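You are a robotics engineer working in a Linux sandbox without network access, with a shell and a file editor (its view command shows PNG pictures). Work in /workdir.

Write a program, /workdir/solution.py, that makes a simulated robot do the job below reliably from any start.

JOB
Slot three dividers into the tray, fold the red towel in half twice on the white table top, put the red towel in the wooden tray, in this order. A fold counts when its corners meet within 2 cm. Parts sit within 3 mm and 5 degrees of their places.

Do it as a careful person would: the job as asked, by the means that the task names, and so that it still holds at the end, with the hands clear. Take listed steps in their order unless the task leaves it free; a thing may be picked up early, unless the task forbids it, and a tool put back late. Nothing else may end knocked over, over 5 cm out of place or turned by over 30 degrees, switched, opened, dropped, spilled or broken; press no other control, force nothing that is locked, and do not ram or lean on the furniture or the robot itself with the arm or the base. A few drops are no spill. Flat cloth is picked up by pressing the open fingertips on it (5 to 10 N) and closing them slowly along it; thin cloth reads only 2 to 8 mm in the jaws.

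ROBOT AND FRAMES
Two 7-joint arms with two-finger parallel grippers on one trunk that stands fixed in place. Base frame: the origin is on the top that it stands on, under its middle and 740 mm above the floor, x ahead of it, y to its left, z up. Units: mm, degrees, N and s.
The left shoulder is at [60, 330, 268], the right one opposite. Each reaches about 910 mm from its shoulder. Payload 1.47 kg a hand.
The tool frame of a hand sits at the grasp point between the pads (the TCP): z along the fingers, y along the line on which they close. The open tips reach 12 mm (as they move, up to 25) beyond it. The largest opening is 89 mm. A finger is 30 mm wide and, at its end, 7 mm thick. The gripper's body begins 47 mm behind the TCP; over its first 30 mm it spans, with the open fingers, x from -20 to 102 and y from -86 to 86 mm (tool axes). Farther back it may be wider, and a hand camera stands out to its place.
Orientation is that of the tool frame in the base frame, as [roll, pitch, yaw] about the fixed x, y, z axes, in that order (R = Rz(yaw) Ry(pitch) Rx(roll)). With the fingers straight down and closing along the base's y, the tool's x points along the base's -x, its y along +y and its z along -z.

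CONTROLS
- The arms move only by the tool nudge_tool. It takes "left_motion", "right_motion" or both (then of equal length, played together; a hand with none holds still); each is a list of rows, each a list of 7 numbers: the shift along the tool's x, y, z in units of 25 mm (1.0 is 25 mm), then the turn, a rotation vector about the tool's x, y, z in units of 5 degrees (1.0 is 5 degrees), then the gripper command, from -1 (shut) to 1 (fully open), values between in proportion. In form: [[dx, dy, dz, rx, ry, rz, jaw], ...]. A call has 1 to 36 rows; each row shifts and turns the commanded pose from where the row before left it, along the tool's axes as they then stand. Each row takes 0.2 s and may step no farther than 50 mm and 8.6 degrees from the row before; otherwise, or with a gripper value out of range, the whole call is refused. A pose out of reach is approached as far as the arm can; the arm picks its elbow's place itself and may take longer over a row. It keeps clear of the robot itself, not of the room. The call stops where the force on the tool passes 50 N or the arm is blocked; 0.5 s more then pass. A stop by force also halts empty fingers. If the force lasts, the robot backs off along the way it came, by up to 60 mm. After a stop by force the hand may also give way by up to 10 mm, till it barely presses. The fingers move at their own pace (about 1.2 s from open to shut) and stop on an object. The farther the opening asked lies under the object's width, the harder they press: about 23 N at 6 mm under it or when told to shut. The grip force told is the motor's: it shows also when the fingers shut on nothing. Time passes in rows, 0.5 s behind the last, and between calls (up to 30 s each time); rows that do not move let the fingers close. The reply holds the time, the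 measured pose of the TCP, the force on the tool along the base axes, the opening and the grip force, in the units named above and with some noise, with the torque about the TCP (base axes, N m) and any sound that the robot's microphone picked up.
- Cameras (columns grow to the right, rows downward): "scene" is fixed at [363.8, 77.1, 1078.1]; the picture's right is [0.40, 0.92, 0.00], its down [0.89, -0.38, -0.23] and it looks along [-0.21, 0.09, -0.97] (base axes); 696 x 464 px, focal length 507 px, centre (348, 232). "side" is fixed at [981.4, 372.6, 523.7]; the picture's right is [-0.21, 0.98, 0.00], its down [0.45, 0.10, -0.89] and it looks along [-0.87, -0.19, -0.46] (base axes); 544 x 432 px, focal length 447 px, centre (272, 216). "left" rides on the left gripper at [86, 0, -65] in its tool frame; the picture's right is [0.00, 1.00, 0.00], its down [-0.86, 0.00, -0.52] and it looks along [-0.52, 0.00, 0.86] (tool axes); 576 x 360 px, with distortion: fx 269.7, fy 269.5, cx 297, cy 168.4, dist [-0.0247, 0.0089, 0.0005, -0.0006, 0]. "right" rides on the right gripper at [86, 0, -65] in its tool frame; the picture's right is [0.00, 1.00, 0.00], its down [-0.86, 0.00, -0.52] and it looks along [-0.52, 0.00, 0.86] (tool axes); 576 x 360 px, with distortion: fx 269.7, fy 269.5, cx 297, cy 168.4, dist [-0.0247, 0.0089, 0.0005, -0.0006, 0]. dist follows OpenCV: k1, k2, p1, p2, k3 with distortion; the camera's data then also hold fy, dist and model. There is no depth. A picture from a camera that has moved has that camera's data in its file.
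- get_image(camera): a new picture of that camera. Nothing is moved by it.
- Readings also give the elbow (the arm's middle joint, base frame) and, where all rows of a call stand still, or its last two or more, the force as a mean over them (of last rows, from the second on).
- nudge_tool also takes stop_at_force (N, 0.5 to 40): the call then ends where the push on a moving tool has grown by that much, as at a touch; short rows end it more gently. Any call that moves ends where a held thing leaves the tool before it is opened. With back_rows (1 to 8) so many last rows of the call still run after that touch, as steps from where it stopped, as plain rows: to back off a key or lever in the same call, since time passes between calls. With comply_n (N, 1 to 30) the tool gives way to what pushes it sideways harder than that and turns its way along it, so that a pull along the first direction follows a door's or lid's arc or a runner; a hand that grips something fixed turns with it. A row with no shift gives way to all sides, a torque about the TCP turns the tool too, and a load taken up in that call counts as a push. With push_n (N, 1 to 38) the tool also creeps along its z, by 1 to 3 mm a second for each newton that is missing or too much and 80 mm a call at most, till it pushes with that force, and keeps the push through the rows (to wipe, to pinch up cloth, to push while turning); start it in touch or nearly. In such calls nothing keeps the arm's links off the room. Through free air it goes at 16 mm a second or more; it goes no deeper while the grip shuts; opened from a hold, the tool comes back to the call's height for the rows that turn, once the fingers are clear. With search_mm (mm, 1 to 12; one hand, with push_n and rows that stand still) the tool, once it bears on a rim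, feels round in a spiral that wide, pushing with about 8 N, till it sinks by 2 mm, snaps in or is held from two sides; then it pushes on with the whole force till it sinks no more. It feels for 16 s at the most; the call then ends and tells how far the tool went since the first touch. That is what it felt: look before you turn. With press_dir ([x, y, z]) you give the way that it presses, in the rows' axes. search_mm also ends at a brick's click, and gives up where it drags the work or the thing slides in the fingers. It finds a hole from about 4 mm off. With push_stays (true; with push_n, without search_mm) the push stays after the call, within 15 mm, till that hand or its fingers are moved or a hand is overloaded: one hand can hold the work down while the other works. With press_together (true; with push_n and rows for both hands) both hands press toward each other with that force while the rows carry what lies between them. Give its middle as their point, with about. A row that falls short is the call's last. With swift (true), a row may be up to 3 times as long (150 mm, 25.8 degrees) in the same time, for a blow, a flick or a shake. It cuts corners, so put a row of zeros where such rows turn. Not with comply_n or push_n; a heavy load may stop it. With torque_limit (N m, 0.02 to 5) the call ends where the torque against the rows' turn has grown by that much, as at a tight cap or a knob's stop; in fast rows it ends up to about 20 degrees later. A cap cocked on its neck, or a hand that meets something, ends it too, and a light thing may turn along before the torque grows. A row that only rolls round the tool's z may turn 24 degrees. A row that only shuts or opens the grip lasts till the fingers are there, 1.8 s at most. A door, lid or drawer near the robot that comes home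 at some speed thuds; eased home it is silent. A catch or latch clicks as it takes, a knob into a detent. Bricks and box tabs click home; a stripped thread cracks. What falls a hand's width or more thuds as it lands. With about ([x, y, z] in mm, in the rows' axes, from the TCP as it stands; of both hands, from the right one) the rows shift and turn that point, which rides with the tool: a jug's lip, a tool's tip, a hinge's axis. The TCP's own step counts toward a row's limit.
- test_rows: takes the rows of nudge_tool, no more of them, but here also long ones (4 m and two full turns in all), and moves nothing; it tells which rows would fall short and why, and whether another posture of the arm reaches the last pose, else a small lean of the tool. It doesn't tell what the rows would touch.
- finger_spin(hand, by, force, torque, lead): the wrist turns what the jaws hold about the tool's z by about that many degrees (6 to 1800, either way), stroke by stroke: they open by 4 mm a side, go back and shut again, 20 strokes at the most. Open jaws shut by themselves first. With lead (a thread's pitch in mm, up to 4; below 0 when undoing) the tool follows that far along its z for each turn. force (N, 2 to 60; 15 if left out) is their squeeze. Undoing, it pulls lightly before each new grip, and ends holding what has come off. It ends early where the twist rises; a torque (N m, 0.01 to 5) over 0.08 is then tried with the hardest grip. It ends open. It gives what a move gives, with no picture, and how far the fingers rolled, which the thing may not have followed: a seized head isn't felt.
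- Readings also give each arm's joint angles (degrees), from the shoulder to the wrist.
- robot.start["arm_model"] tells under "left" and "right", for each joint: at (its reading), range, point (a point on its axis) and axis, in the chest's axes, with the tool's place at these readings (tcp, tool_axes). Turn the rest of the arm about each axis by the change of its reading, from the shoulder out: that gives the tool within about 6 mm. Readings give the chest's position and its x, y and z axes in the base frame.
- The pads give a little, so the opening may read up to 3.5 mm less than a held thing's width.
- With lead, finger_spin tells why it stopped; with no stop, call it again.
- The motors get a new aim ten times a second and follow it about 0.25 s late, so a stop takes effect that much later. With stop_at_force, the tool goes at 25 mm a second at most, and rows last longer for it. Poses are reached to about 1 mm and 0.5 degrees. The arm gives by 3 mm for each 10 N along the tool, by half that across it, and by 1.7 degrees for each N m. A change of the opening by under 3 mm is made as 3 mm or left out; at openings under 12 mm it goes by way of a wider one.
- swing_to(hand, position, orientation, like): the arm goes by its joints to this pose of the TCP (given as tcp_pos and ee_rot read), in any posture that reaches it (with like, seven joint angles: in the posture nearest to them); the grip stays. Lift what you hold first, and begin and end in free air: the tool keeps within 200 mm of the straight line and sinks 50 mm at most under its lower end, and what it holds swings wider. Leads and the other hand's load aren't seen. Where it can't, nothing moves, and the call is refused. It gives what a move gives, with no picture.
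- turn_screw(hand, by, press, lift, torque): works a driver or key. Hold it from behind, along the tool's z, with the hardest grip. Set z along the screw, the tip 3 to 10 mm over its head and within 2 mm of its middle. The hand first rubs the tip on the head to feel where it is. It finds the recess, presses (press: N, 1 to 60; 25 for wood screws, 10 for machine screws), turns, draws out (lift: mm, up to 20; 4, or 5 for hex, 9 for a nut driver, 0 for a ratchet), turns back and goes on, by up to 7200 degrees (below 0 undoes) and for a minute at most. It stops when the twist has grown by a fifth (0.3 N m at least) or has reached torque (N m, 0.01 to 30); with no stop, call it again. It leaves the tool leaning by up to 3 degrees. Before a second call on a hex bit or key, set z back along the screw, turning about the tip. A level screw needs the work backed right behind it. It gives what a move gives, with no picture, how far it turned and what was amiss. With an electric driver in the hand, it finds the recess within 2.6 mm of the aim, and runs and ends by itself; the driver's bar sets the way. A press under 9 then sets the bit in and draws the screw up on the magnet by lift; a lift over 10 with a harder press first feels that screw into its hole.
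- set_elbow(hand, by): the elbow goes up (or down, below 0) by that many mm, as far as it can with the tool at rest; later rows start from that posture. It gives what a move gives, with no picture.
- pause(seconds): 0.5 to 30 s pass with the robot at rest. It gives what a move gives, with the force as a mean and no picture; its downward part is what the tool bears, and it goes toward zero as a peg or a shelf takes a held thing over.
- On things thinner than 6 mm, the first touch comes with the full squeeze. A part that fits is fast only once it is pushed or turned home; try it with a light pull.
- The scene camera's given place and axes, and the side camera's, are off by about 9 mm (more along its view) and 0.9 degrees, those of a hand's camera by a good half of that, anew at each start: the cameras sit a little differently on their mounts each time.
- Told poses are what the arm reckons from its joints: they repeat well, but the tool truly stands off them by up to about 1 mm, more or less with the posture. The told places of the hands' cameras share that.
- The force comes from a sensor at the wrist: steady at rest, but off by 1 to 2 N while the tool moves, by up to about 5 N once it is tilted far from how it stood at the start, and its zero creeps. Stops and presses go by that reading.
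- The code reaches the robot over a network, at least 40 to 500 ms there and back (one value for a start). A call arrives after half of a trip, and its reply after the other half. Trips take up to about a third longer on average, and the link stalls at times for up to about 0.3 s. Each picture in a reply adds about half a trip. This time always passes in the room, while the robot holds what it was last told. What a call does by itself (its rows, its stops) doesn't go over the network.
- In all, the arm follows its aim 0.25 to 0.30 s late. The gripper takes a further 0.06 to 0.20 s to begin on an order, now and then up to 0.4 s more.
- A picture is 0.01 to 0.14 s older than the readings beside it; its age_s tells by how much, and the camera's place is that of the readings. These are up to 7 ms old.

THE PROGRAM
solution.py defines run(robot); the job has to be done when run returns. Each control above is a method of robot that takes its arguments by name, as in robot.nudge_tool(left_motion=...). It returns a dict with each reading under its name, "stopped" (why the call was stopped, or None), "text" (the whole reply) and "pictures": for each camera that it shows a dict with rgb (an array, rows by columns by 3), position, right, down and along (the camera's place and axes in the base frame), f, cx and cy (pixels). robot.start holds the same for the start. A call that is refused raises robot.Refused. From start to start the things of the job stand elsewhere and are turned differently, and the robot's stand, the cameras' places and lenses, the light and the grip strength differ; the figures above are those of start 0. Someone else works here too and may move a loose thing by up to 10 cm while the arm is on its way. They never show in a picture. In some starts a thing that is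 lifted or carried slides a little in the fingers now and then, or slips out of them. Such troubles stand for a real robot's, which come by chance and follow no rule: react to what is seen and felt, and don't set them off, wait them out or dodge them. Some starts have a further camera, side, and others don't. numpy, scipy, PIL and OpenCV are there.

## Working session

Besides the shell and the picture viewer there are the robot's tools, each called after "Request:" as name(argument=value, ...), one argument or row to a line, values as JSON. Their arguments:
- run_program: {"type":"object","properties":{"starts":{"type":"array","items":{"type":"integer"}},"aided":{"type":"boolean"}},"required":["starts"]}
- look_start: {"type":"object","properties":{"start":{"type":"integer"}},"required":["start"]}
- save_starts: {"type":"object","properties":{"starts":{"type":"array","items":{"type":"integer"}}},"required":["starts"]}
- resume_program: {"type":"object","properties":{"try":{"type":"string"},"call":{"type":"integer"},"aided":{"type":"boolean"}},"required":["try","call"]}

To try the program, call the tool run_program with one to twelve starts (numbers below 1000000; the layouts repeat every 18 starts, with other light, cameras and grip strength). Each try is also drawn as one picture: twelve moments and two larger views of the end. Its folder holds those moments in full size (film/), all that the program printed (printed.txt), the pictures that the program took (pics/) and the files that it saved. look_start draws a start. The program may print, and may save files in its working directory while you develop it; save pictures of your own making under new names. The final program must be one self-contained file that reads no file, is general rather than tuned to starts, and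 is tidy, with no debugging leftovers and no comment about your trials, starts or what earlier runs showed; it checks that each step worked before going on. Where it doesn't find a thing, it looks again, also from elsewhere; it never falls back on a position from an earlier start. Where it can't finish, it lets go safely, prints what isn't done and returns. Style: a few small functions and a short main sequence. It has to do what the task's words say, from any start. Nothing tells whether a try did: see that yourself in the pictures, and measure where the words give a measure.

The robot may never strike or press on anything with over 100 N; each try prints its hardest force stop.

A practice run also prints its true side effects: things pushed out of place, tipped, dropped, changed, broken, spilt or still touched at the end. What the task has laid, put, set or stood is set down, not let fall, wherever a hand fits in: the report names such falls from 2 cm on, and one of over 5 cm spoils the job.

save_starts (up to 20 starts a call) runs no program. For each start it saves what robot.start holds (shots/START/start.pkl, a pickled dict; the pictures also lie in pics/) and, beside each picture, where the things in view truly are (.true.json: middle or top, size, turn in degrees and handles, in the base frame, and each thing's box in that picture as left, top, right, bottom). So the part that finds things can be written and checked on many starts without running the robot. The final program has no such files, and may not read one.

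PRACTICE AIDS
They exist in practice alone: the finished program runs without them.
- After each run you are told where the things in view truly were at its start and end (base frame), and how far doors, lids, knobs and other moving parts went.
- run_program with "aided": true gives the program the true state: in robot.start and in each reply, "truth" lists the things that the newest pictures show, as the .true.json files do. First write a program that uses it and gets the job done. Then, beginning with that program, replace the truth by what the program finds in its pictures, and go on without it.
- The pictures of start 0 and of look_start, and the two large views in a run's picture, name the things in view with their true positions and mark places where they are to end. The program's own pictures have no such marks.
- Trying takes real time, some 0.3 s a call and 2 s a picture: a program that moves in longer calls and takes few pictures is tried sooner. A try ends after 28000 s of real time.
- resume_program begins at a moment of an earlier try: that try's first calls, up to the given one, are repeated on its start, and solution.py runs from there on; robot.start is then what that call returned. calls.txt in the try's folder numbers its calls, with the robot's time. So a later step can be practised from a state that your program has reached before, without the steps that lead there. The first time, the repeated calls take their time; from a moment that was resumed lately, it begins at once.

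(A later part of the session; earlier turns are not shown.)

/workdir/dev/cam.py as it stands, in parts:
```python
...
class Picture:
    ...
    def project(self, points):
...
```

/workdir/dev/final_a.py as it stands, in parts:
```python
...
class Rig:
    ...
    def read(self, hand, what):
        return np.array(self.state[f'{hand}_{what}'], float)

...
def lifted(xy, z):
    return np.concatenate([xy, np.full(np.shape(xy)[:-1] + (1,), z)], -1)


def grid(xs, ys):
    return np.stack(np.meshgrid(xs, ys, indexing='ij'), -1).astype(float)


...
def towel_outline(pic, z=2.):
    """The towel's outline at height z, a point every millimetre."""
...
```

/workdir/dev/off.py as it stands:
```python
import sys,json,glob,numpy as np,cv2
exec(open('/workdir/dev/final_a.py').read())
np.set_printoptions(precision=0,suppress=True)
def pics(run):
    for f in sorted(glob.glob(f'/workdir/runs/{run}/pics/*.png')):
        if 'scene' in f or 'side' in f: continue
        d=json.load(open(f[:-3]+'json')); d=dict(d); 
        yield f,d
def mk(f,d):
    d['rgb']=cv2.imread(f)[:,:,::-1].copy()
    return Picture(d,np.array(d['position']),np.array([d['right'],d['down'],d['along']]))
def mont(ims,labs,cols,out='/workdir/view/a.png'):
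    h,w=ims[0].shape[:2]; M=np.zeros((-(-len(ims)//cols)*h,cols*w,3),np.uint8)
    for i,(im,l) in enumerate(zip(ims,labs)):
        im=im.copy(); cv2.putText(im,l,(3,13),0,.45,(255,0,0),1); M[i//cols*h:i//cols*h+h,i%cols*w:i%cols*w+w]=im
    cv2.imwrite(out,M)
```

View /workdir/view/a.png

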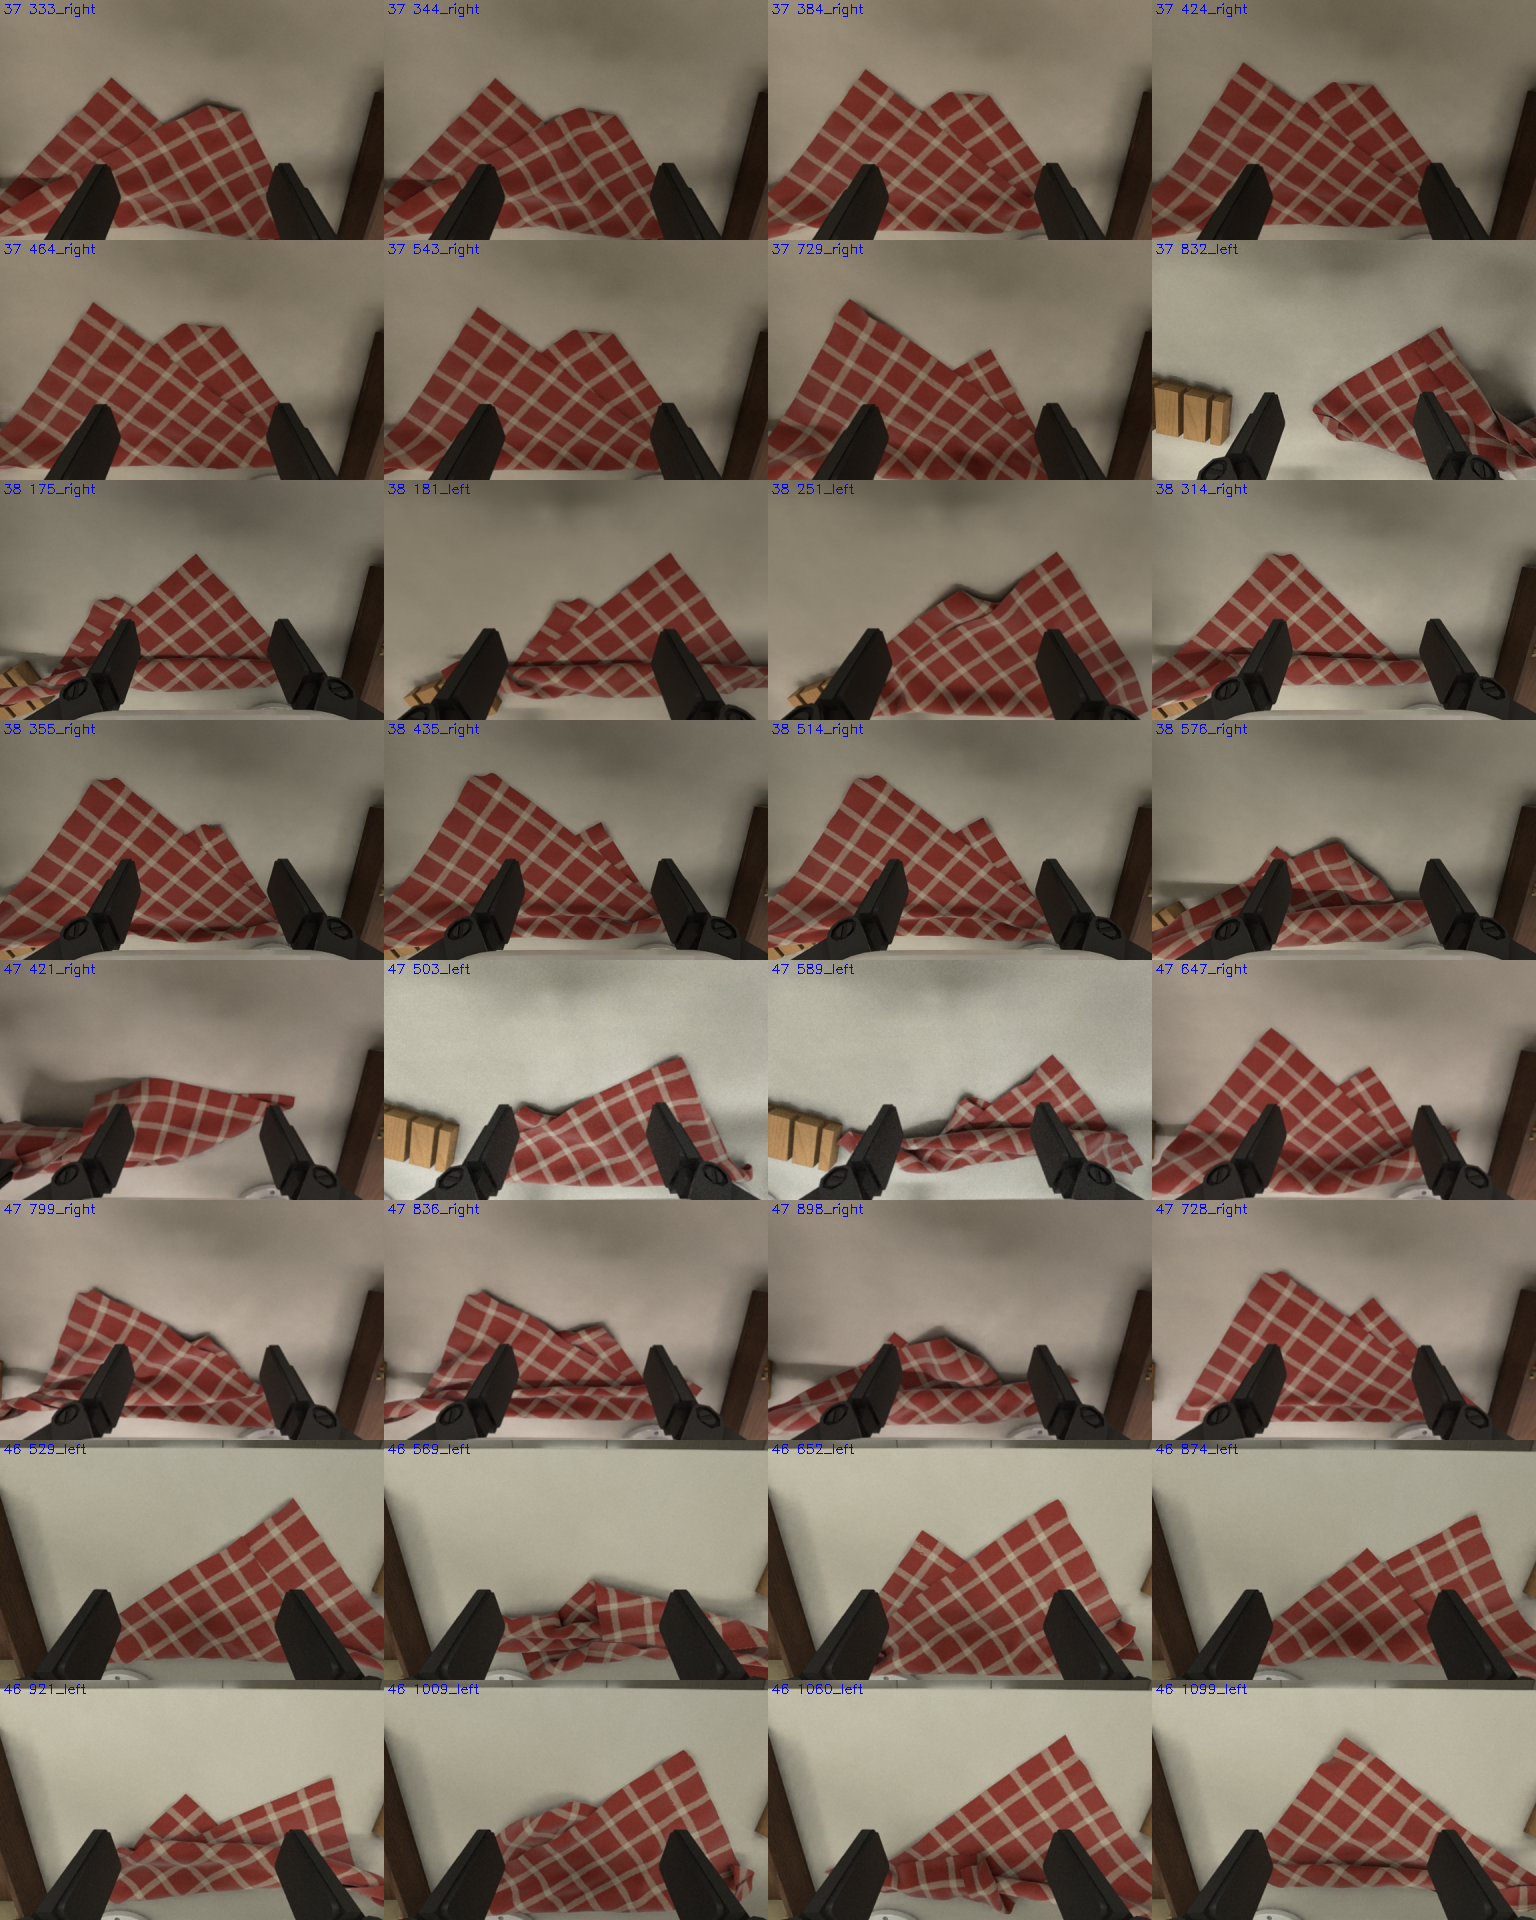

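```bash
cd /workdir; cat > dev/off3.py <<'E'
exec(open('/workdir/dev/off.py').read())
ims=[];labs=[]
for s,ns in ((36,(291,343,374,384)),(38,(738,789,819,829)),(40,(327,379,409,409)),(41,(257,310,321,351)),(44,(803,853,883,893)),(43,(282,335,376,386))):
    side=1 if s%18 in (0,3,8,9,10,13,17) else -1
    L={int(f.split('/')[-1].split('_')[0]):(f,d) for f,d in pics(f'134_start{s}')}
    ks=sorted(L); far=[k for k in ks if k>ns[0]][2]
    for n in (ns[0],far,*ns[1:]):
        pic=mk(*L[n]); tray=abs(pic.position[1])>400; z=12 if tray else 3
        o=towel_outline(pic,z); c=o[np.argmax(o@[1,side])]
        c=c-[45,45*side] if n==far else c-[80,60*side]
        r=70 if n==far else 130
        xy=c+grid(np.linspace(r,-r,300),np.linspace(r,-r,300))
        px=np.float32(pic.project(lifted(xy,z)))
        im=cv2.remap(pic.data['rgb'][:,:,::-1],px[...,0],px[...,1],cv2.INTER_CUBIC)
        ims.append(np.uint8(np.clip(im*(215/np.percentile(pic.data['rgb'],92)),0,255))); labs.append(f'{s} {n}')
mont(ims,labs,5)
E
python dev/off3.py
```

```text
(no output)
```

View /workdir/view/a.png

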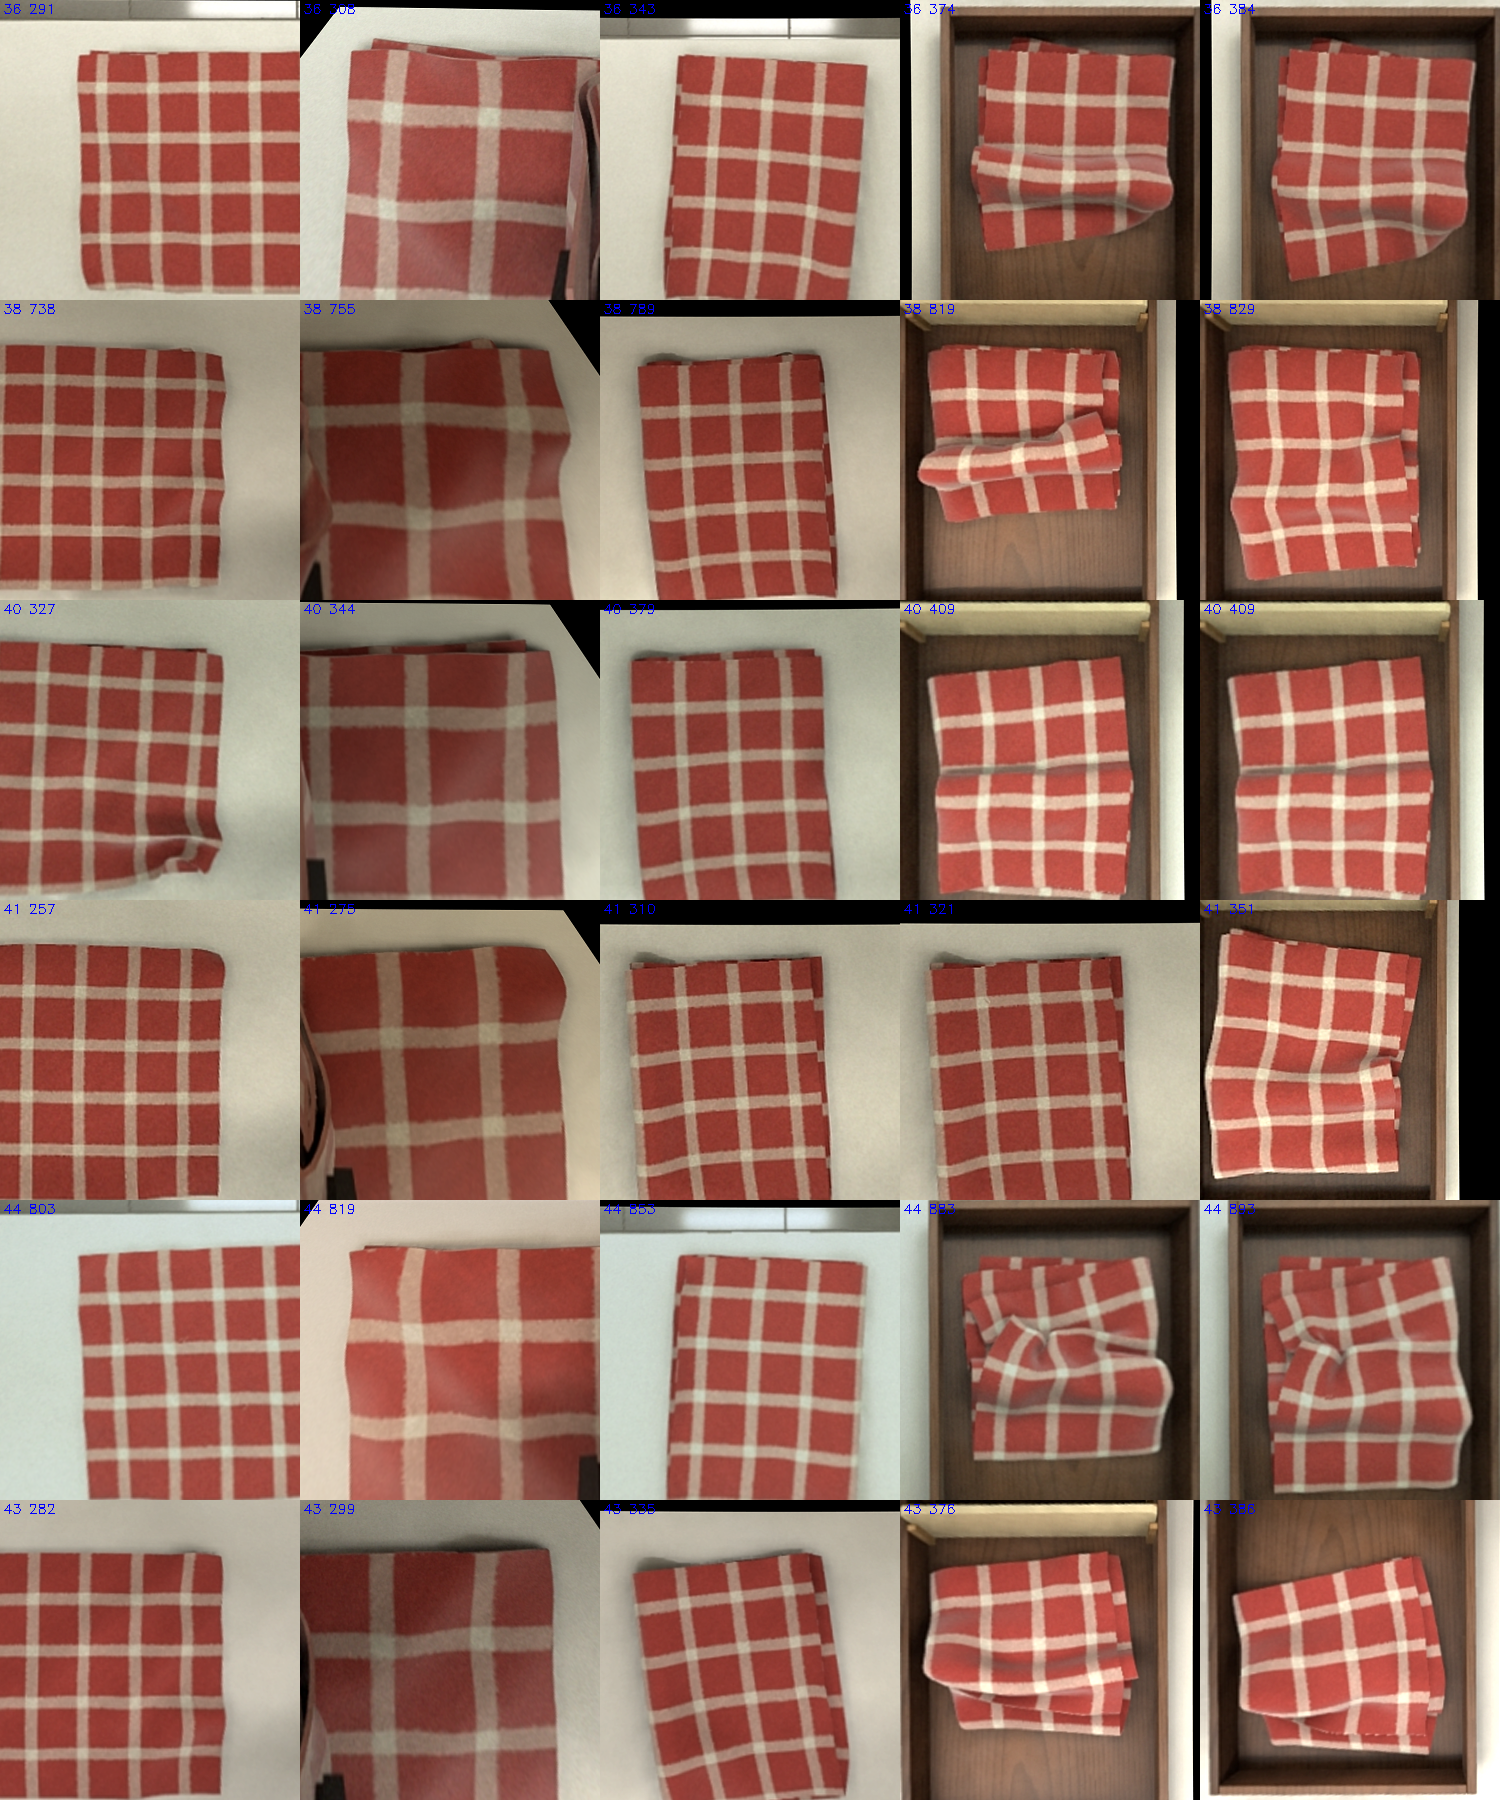

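```bash
cd /workdir; cat > dev/off3.py <<'E'
exec(open('/workdir/dev/off.py').read())
ims=[];labs=[]
for s,n in ((36,261),(38,709),(40,297),(41,225),(39,283),(43,252),(47,1020),(44,772),(46,278),(47,228)):
    side=1 if s%18 in (0,3,8,9,10,13,17) else -1
    L={int(f.split('/')[-1].split('_')[0]):(f,d) for f,d in pics(f'134_start{s}')}
    n=min((k for k in L if abs(L[k][1]['position'][0]-460)<5 and abs(L[k][1]['position'][2]-450)<9),key=lambda k:abs(k-n))
    pic=mk(*L[n])
    xy=grid(np.linspace(580,80,500),np.linspace(340,-40,380)*side)
    px=np.float32(pic.project(lifted(xy,2)))
    im=cv2.remap(pic.data['rgb'][:,:,::-1],px[...,0],px[...,1],cv2.INTER_CUBIC)
    ims.append(np.uint8(np.clip(im*(215/np.percentile(pic.data['rgb'],92)),0,255))); labs.append(f'{s} {n}')
mont(ims,labs,5)
E
python dev/off3.py; for r in runs/127_start{20,22,27,28,30,32,33,34,35} runs/111_start*; do echo $r $(grep -m1 "^names" $r/log.txt | cut -c7-30) $(grep -m1 -E " curtain " $r/log.txt | grep -o "\[\[.*\]\]" | tr -d ' ') $(grep -m1 -E " double " $r/log.txt | grep -o "\[\[.*\]\]" | tr -d ' ')  $(grep -m1 -E " secondfold " $r/log.txt | grep -o "\[\[.*\]\]" | tr -d ' '); done
```

```text
runs/127_start20 {'right': 1, 'left': 0} [[556,0,412],[566,-309,424],[548,-329,55],[549,-7,44]] [[515,9,29],[502,-312,26],[537,-312,27],[515,10,24]] [[406,-1,1],[393,-324,6],[403,-325,8],[420,-1,1]]
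runs/127_start22 {'left': 2, 'right': 3} [[541,-310,54],[538,8,60],[575,5,429],[540,-310,420]] [[515,-315,27],[510,8,26],[509,12,24],[511,-309,24]] [[409,-321,2],[411,4,14],[383,4,6],[407,-314,1]]
runs/127_start27 {'left': 3, 'right': 2} [[546,314,55],[542,0,61],[550,11,419],[560,309,420]] [[530,316,24],[520,-8,26],[516,-5,28],[499,312,24]] [[410,319,9],[413,-5,4],[410,-4,1],[410,318,1]]
runs/127_start28 {'left': 3, 'right': 2} [[572,304,56],[528,1,49],[559,3,410],[570,286,423]] [[543,308,26],[529,-7,24],[521,-9,29],[498,308,28]] [[395,325,5],[413,2,11],[408,0,1],[394,323,1]]
runs/127_start30 {'right': 1, 'left': 0} [[551,-12,416],[543,-291,387],[524,-341,95],[554,-42,56]] [[505,9,28],[494,-305,30],[506,-312,24],[508,5,30]] [[405,0,1],[393,-323,1],[404,-326,1],[419,-3,1]]
runs/127_start32 {'left': 2, 'right': 3} [[533,-305,57],[556,2,58],[572,-2,423],[552,-302,425]] [[516,-314,25],[513,4,33],[510,9,24],[520,-303,35]] [[397,-326,5],[407,-7,3],[414,-1,1],[385,-311,10]]
runs/127_start33 {'left': 2, 'right': 3} [[525,-307,60],[559,0,58],[573,3,427],[539,-310,422]] [[519,-315,28],[521,9,24],[507,14,25],[514,-311,25]] [[401,-325,2],[421,-1,1],[411,5,1],[398,-321,1]]
runs/127_start34 {'left': 2, 'right': 3} [[520,-307,57],[561,0,57],[575,3,428],[542,-312,418]] [[518,-312,27],[516,11,26],[514,10,25],[509,-311,25]] [[401,-324,2],[419,1,1],[408,1,1],[396,-321,1]]
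runs/127_start35 {'right': 0, 'left': 1} [[574,-1,426],[534,311,429],[514,310,57],[535,0,57]] [[505,-8,25],[511,311,29],[522,315,24],[515,-8,25]] [[416,0,1],[397,323,1],[400,327,2],[417,3,5]]
runs/111_start0
runs/111_start10
runs/111_start11 {'left': 2, 'right': 3} [[536,-312,57],[559,5,59],[573,1,425],[541,-309,420]] [[515,-316,26],[519,7,24],[518,11,23],[511,-311,24]] [[413,-319,1],[417,4,1],[411,9,1],[406,-316,1]]
runs/111_start13 {'left': 3, 'right': 2} [[575,307,61],[542,2,49],[561,5,410],[569,299,434]] [[537,311,29],[518,-8,24],[516,-8,30],[505,312,26]] [[407,318,13],[415,-1,3],[408,-1,1],[407,321,2]]
runs/111_start14 {'left': 2, 'right': 3} [[523,-317,58],[542,-3,60],[570,0,427],[546,-313,421]] [[528,-313,25],[512,8,26],[504,10,27],[520,-303,33]] [[406,-319,22],[417,2,1],[411,3,1],[390,-309,12]]
runs/111_start17 {'left': 3, 'right': 2} [[558,278,56],[549,-38,86],[539,12,429],[558,307,420]] [[521,310,24],[522,-12,24],[519,-7,30],[500,311,27]] [[403,320,2],[419,-4,3],[412,-3,1],[402,322,1]]
runs/111_start2 {'left': 2, 'right': 3} [[556,-315,58],[580,-20,59],[572,2,426],[538,-311,424]] [[532,-312,26],[518,8,24],[513,12,23],[516,-310,24]] [[404,-322,7],[418,0,1],[411,4,1],[399,-318,1]]
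runs/111_start3 {'left': 3, 'right': 2} [[552,317,54],[558,4,48],[541,13,415],[558,284,418]] [[531,309,23],[520,-8,24],[512,-8,27],[495,292,37]] [[405,318,7],[412,-2,5],[408,-2,1],[401,317,1]]
runs/111_start4
runs/111_start6 {'left': 2, 'right': 3} [[532,-307,58],[575,1,58],[574,4,425],[541,-310,420]] [[516,-315,27],[533,-4,37],[513,11,23],[515,-313,24]] [[405,-322,1],[404,-11,17],[412,5,1],[400,-322,1]]
runs/111_start7
runs/111_start8 {'right': 0, 'left': 1} [[573,-2,423],[540,312,418],[543,315,53],[543,-4,57]] [[501,-10,26],[517,310,24],[520,313,24],[515,-9,24]] [[412,-10,1],[411,313,1],[411,316,3],[413,-7,3]]
```

View /workdir/view/a.png

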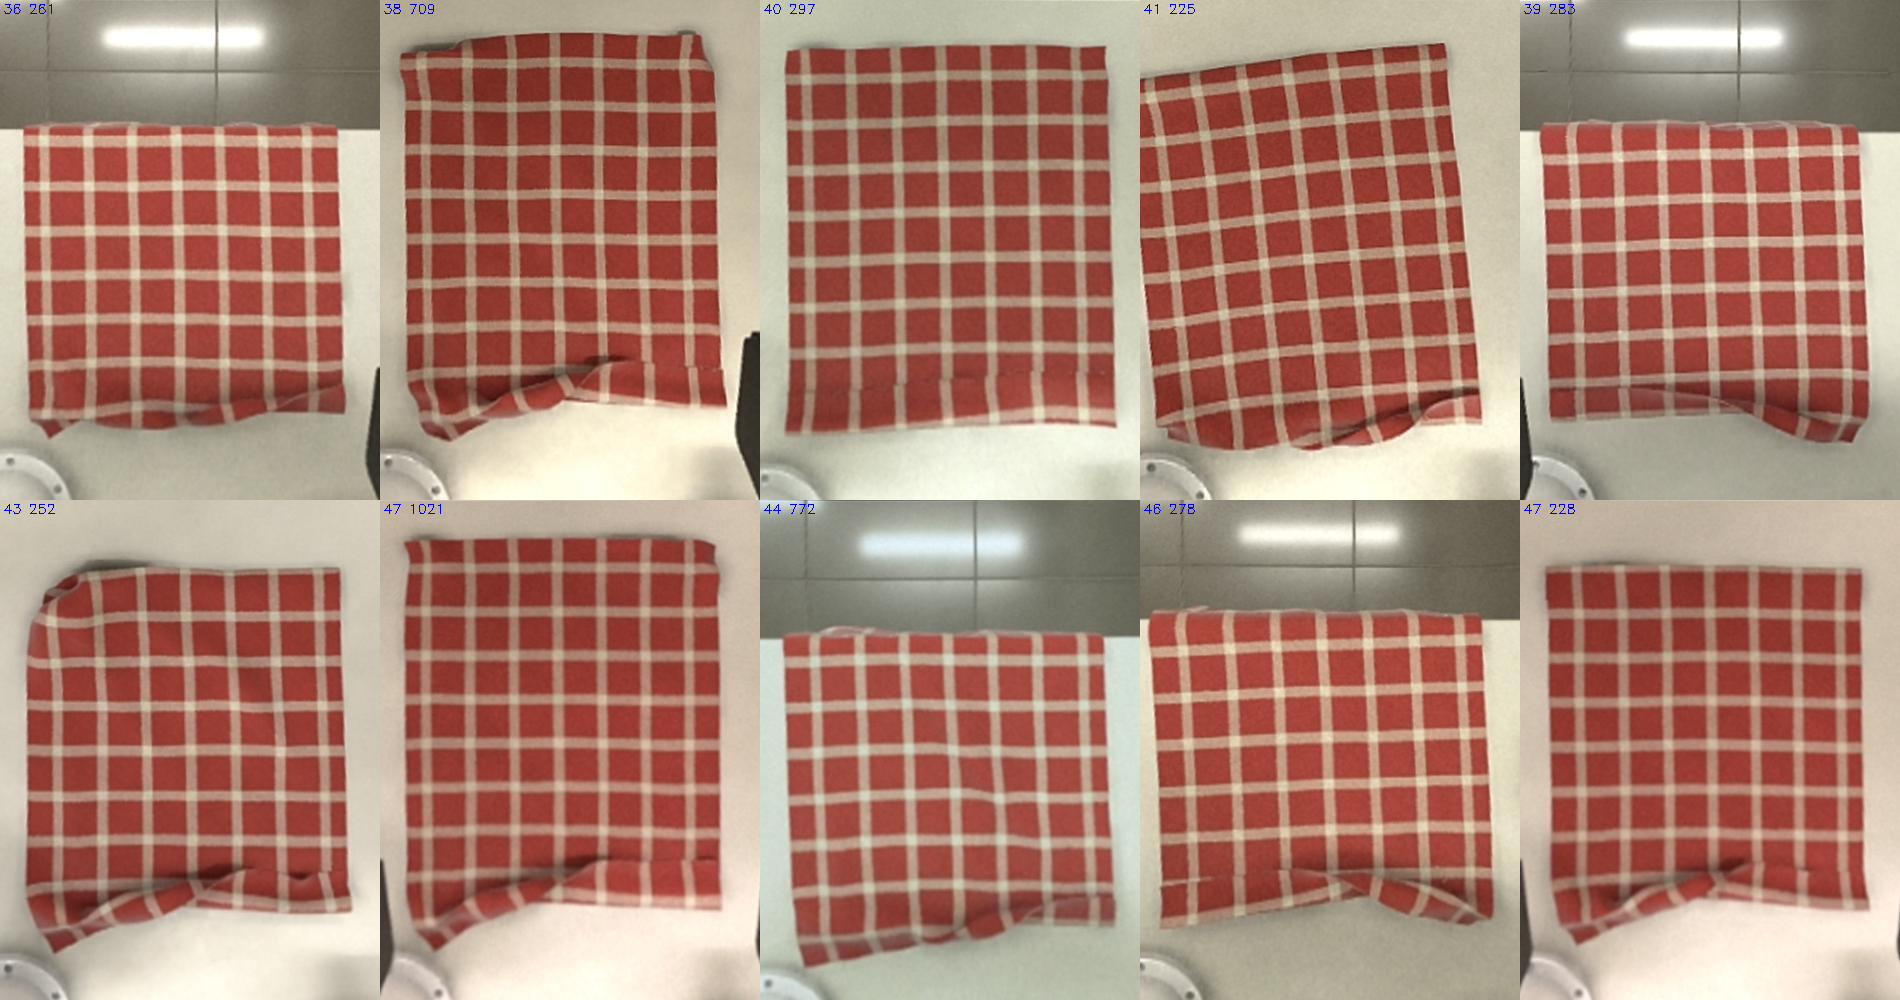

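```bash
cd /workdir; wc -l dev/*.py | tail -50; cat dev/main.py
```

```text
   361 dev/tow8.py
   393 dev/tow9.py
   161 dev/tv.py
   136 dev/tv3.py
   145 dev/tv5.py
   145 dev/tv6.py
   160 dev/tv8.py
   151 dev/tv9.py
    88 dev/tv_old.py
    14 dev/undef.py
    72 dev/vis0.py
    86 dev/vis1.py
    25 dev/x1.py
    37 dev/x10.py
    16 dev/x11.py
    20 dev/x12.py
    16 dev/x13.py
    19 dev/x14.py
     6 dev/x15.py
     9 dev/x16.py
    16 dev/x17.py
    28 dev/x18.py
    14 dev/x19.py
    19 dev/x2.py
     9 dev/x20.py
    42 dev/x21.py
    48 dev/x22.py
     9 dev/x23.py
    31 dev/x24.py
    15 dev/x25.py
    23 dev/x26.py
    14 dev/x27.py
    12 dev/x28.py
    26 dev/x29.py
    23 dev/x3.py
    46 dev/x4.py
    14 dev/x5.py
    27 dev/x6.py
     7 dev/x7.py
    19 dev/x8.py
    25 dev/x9.py
    31 dev/xf.py
    29 dev/xi.py
    23 dev/xl.py
    36 dev/xp.py
    60 dev/xr.py
    65 dev/xr2.py
    24 dev/xs.py
     8 dev/zz.py
 11562 total


# ---------------------------------------------------------------- the job
PATIENCE = 1600.    # s, after which the towel isn't begun again


def fold_and_stow(rig, tray):
    """Fold the towel and put it in the tray, from the beginning again as long as a check fails."""
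    side = int(np.sign(tray.middle[1]))
    for slack in np.linspace(1, 1.7, 12):
        log('ATTEMPT', slack, rig.state['t'], _C[0]) #D
        try:
            packet, top = fold_towel(rig, side)
            log('FOLDED', is_neat(packet, slack), rig.state['t'], _C[0]) #D
            need(is_neat(packet, slack) or rig.state['t'] > PATIENCE, 'its corners did not meet')
            tray = slot_dividers(rig, tray)
            packet = stow_towel(rig, tray, packet, top)
            log('STOWED', is_neat(packet, 1.3 * slack, 45), rig.state['t'], _C[0]) #D
            need(is_neat(packet, 1.3 * slack, 45), 'its corners did not meet in the tray')
            need(np.all(np.abs((packet.corner - compartment(tray)) @ quadrant(tray.heading)) < [125, 103]), 'it lay against a wall of the tray')
            return
        except Setback as setback:
            log('SETBACK', setback, rig.state['t'], _C[0]); truth(rig, 'setback') #D
            need(rig.state['t'] < PATIENCE, setback)
            print(f'{rig.state["t"]:.0f} s: beginning again with the towel ({setback}).')
    raise Setback('it went wrong too often')


def finish(rig):
    """Lower what is still held to the table, let go and take the hands away."""
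    with suppress(Setback):
        put_down(rig)
    for hand in HANDS:
        with suppress(Setback):
            rig.shift(hand, max(200, rig.pose(hand)[2]))
            rig.park(hand)


def run(robot):
    rig, to_do = Rig(robot), 'slotting the dividers, folding the towel and putting it in the tray'
    rig.truth = robot.start.get('truth', []) #D
    try:
        rig.calibrate()
        tray = slot_dividers(rig, find_tray(rig))
        log('DIVIDERS', rig.state['t'], _C[0]) #D
        to_do = 'folding the towel and putting it in the tray'
        fold_and_stow(rig, tray)
    except Setback as setback:
        print(f'Not done: {to_do} ({setback}).')
    finish(rig)
```

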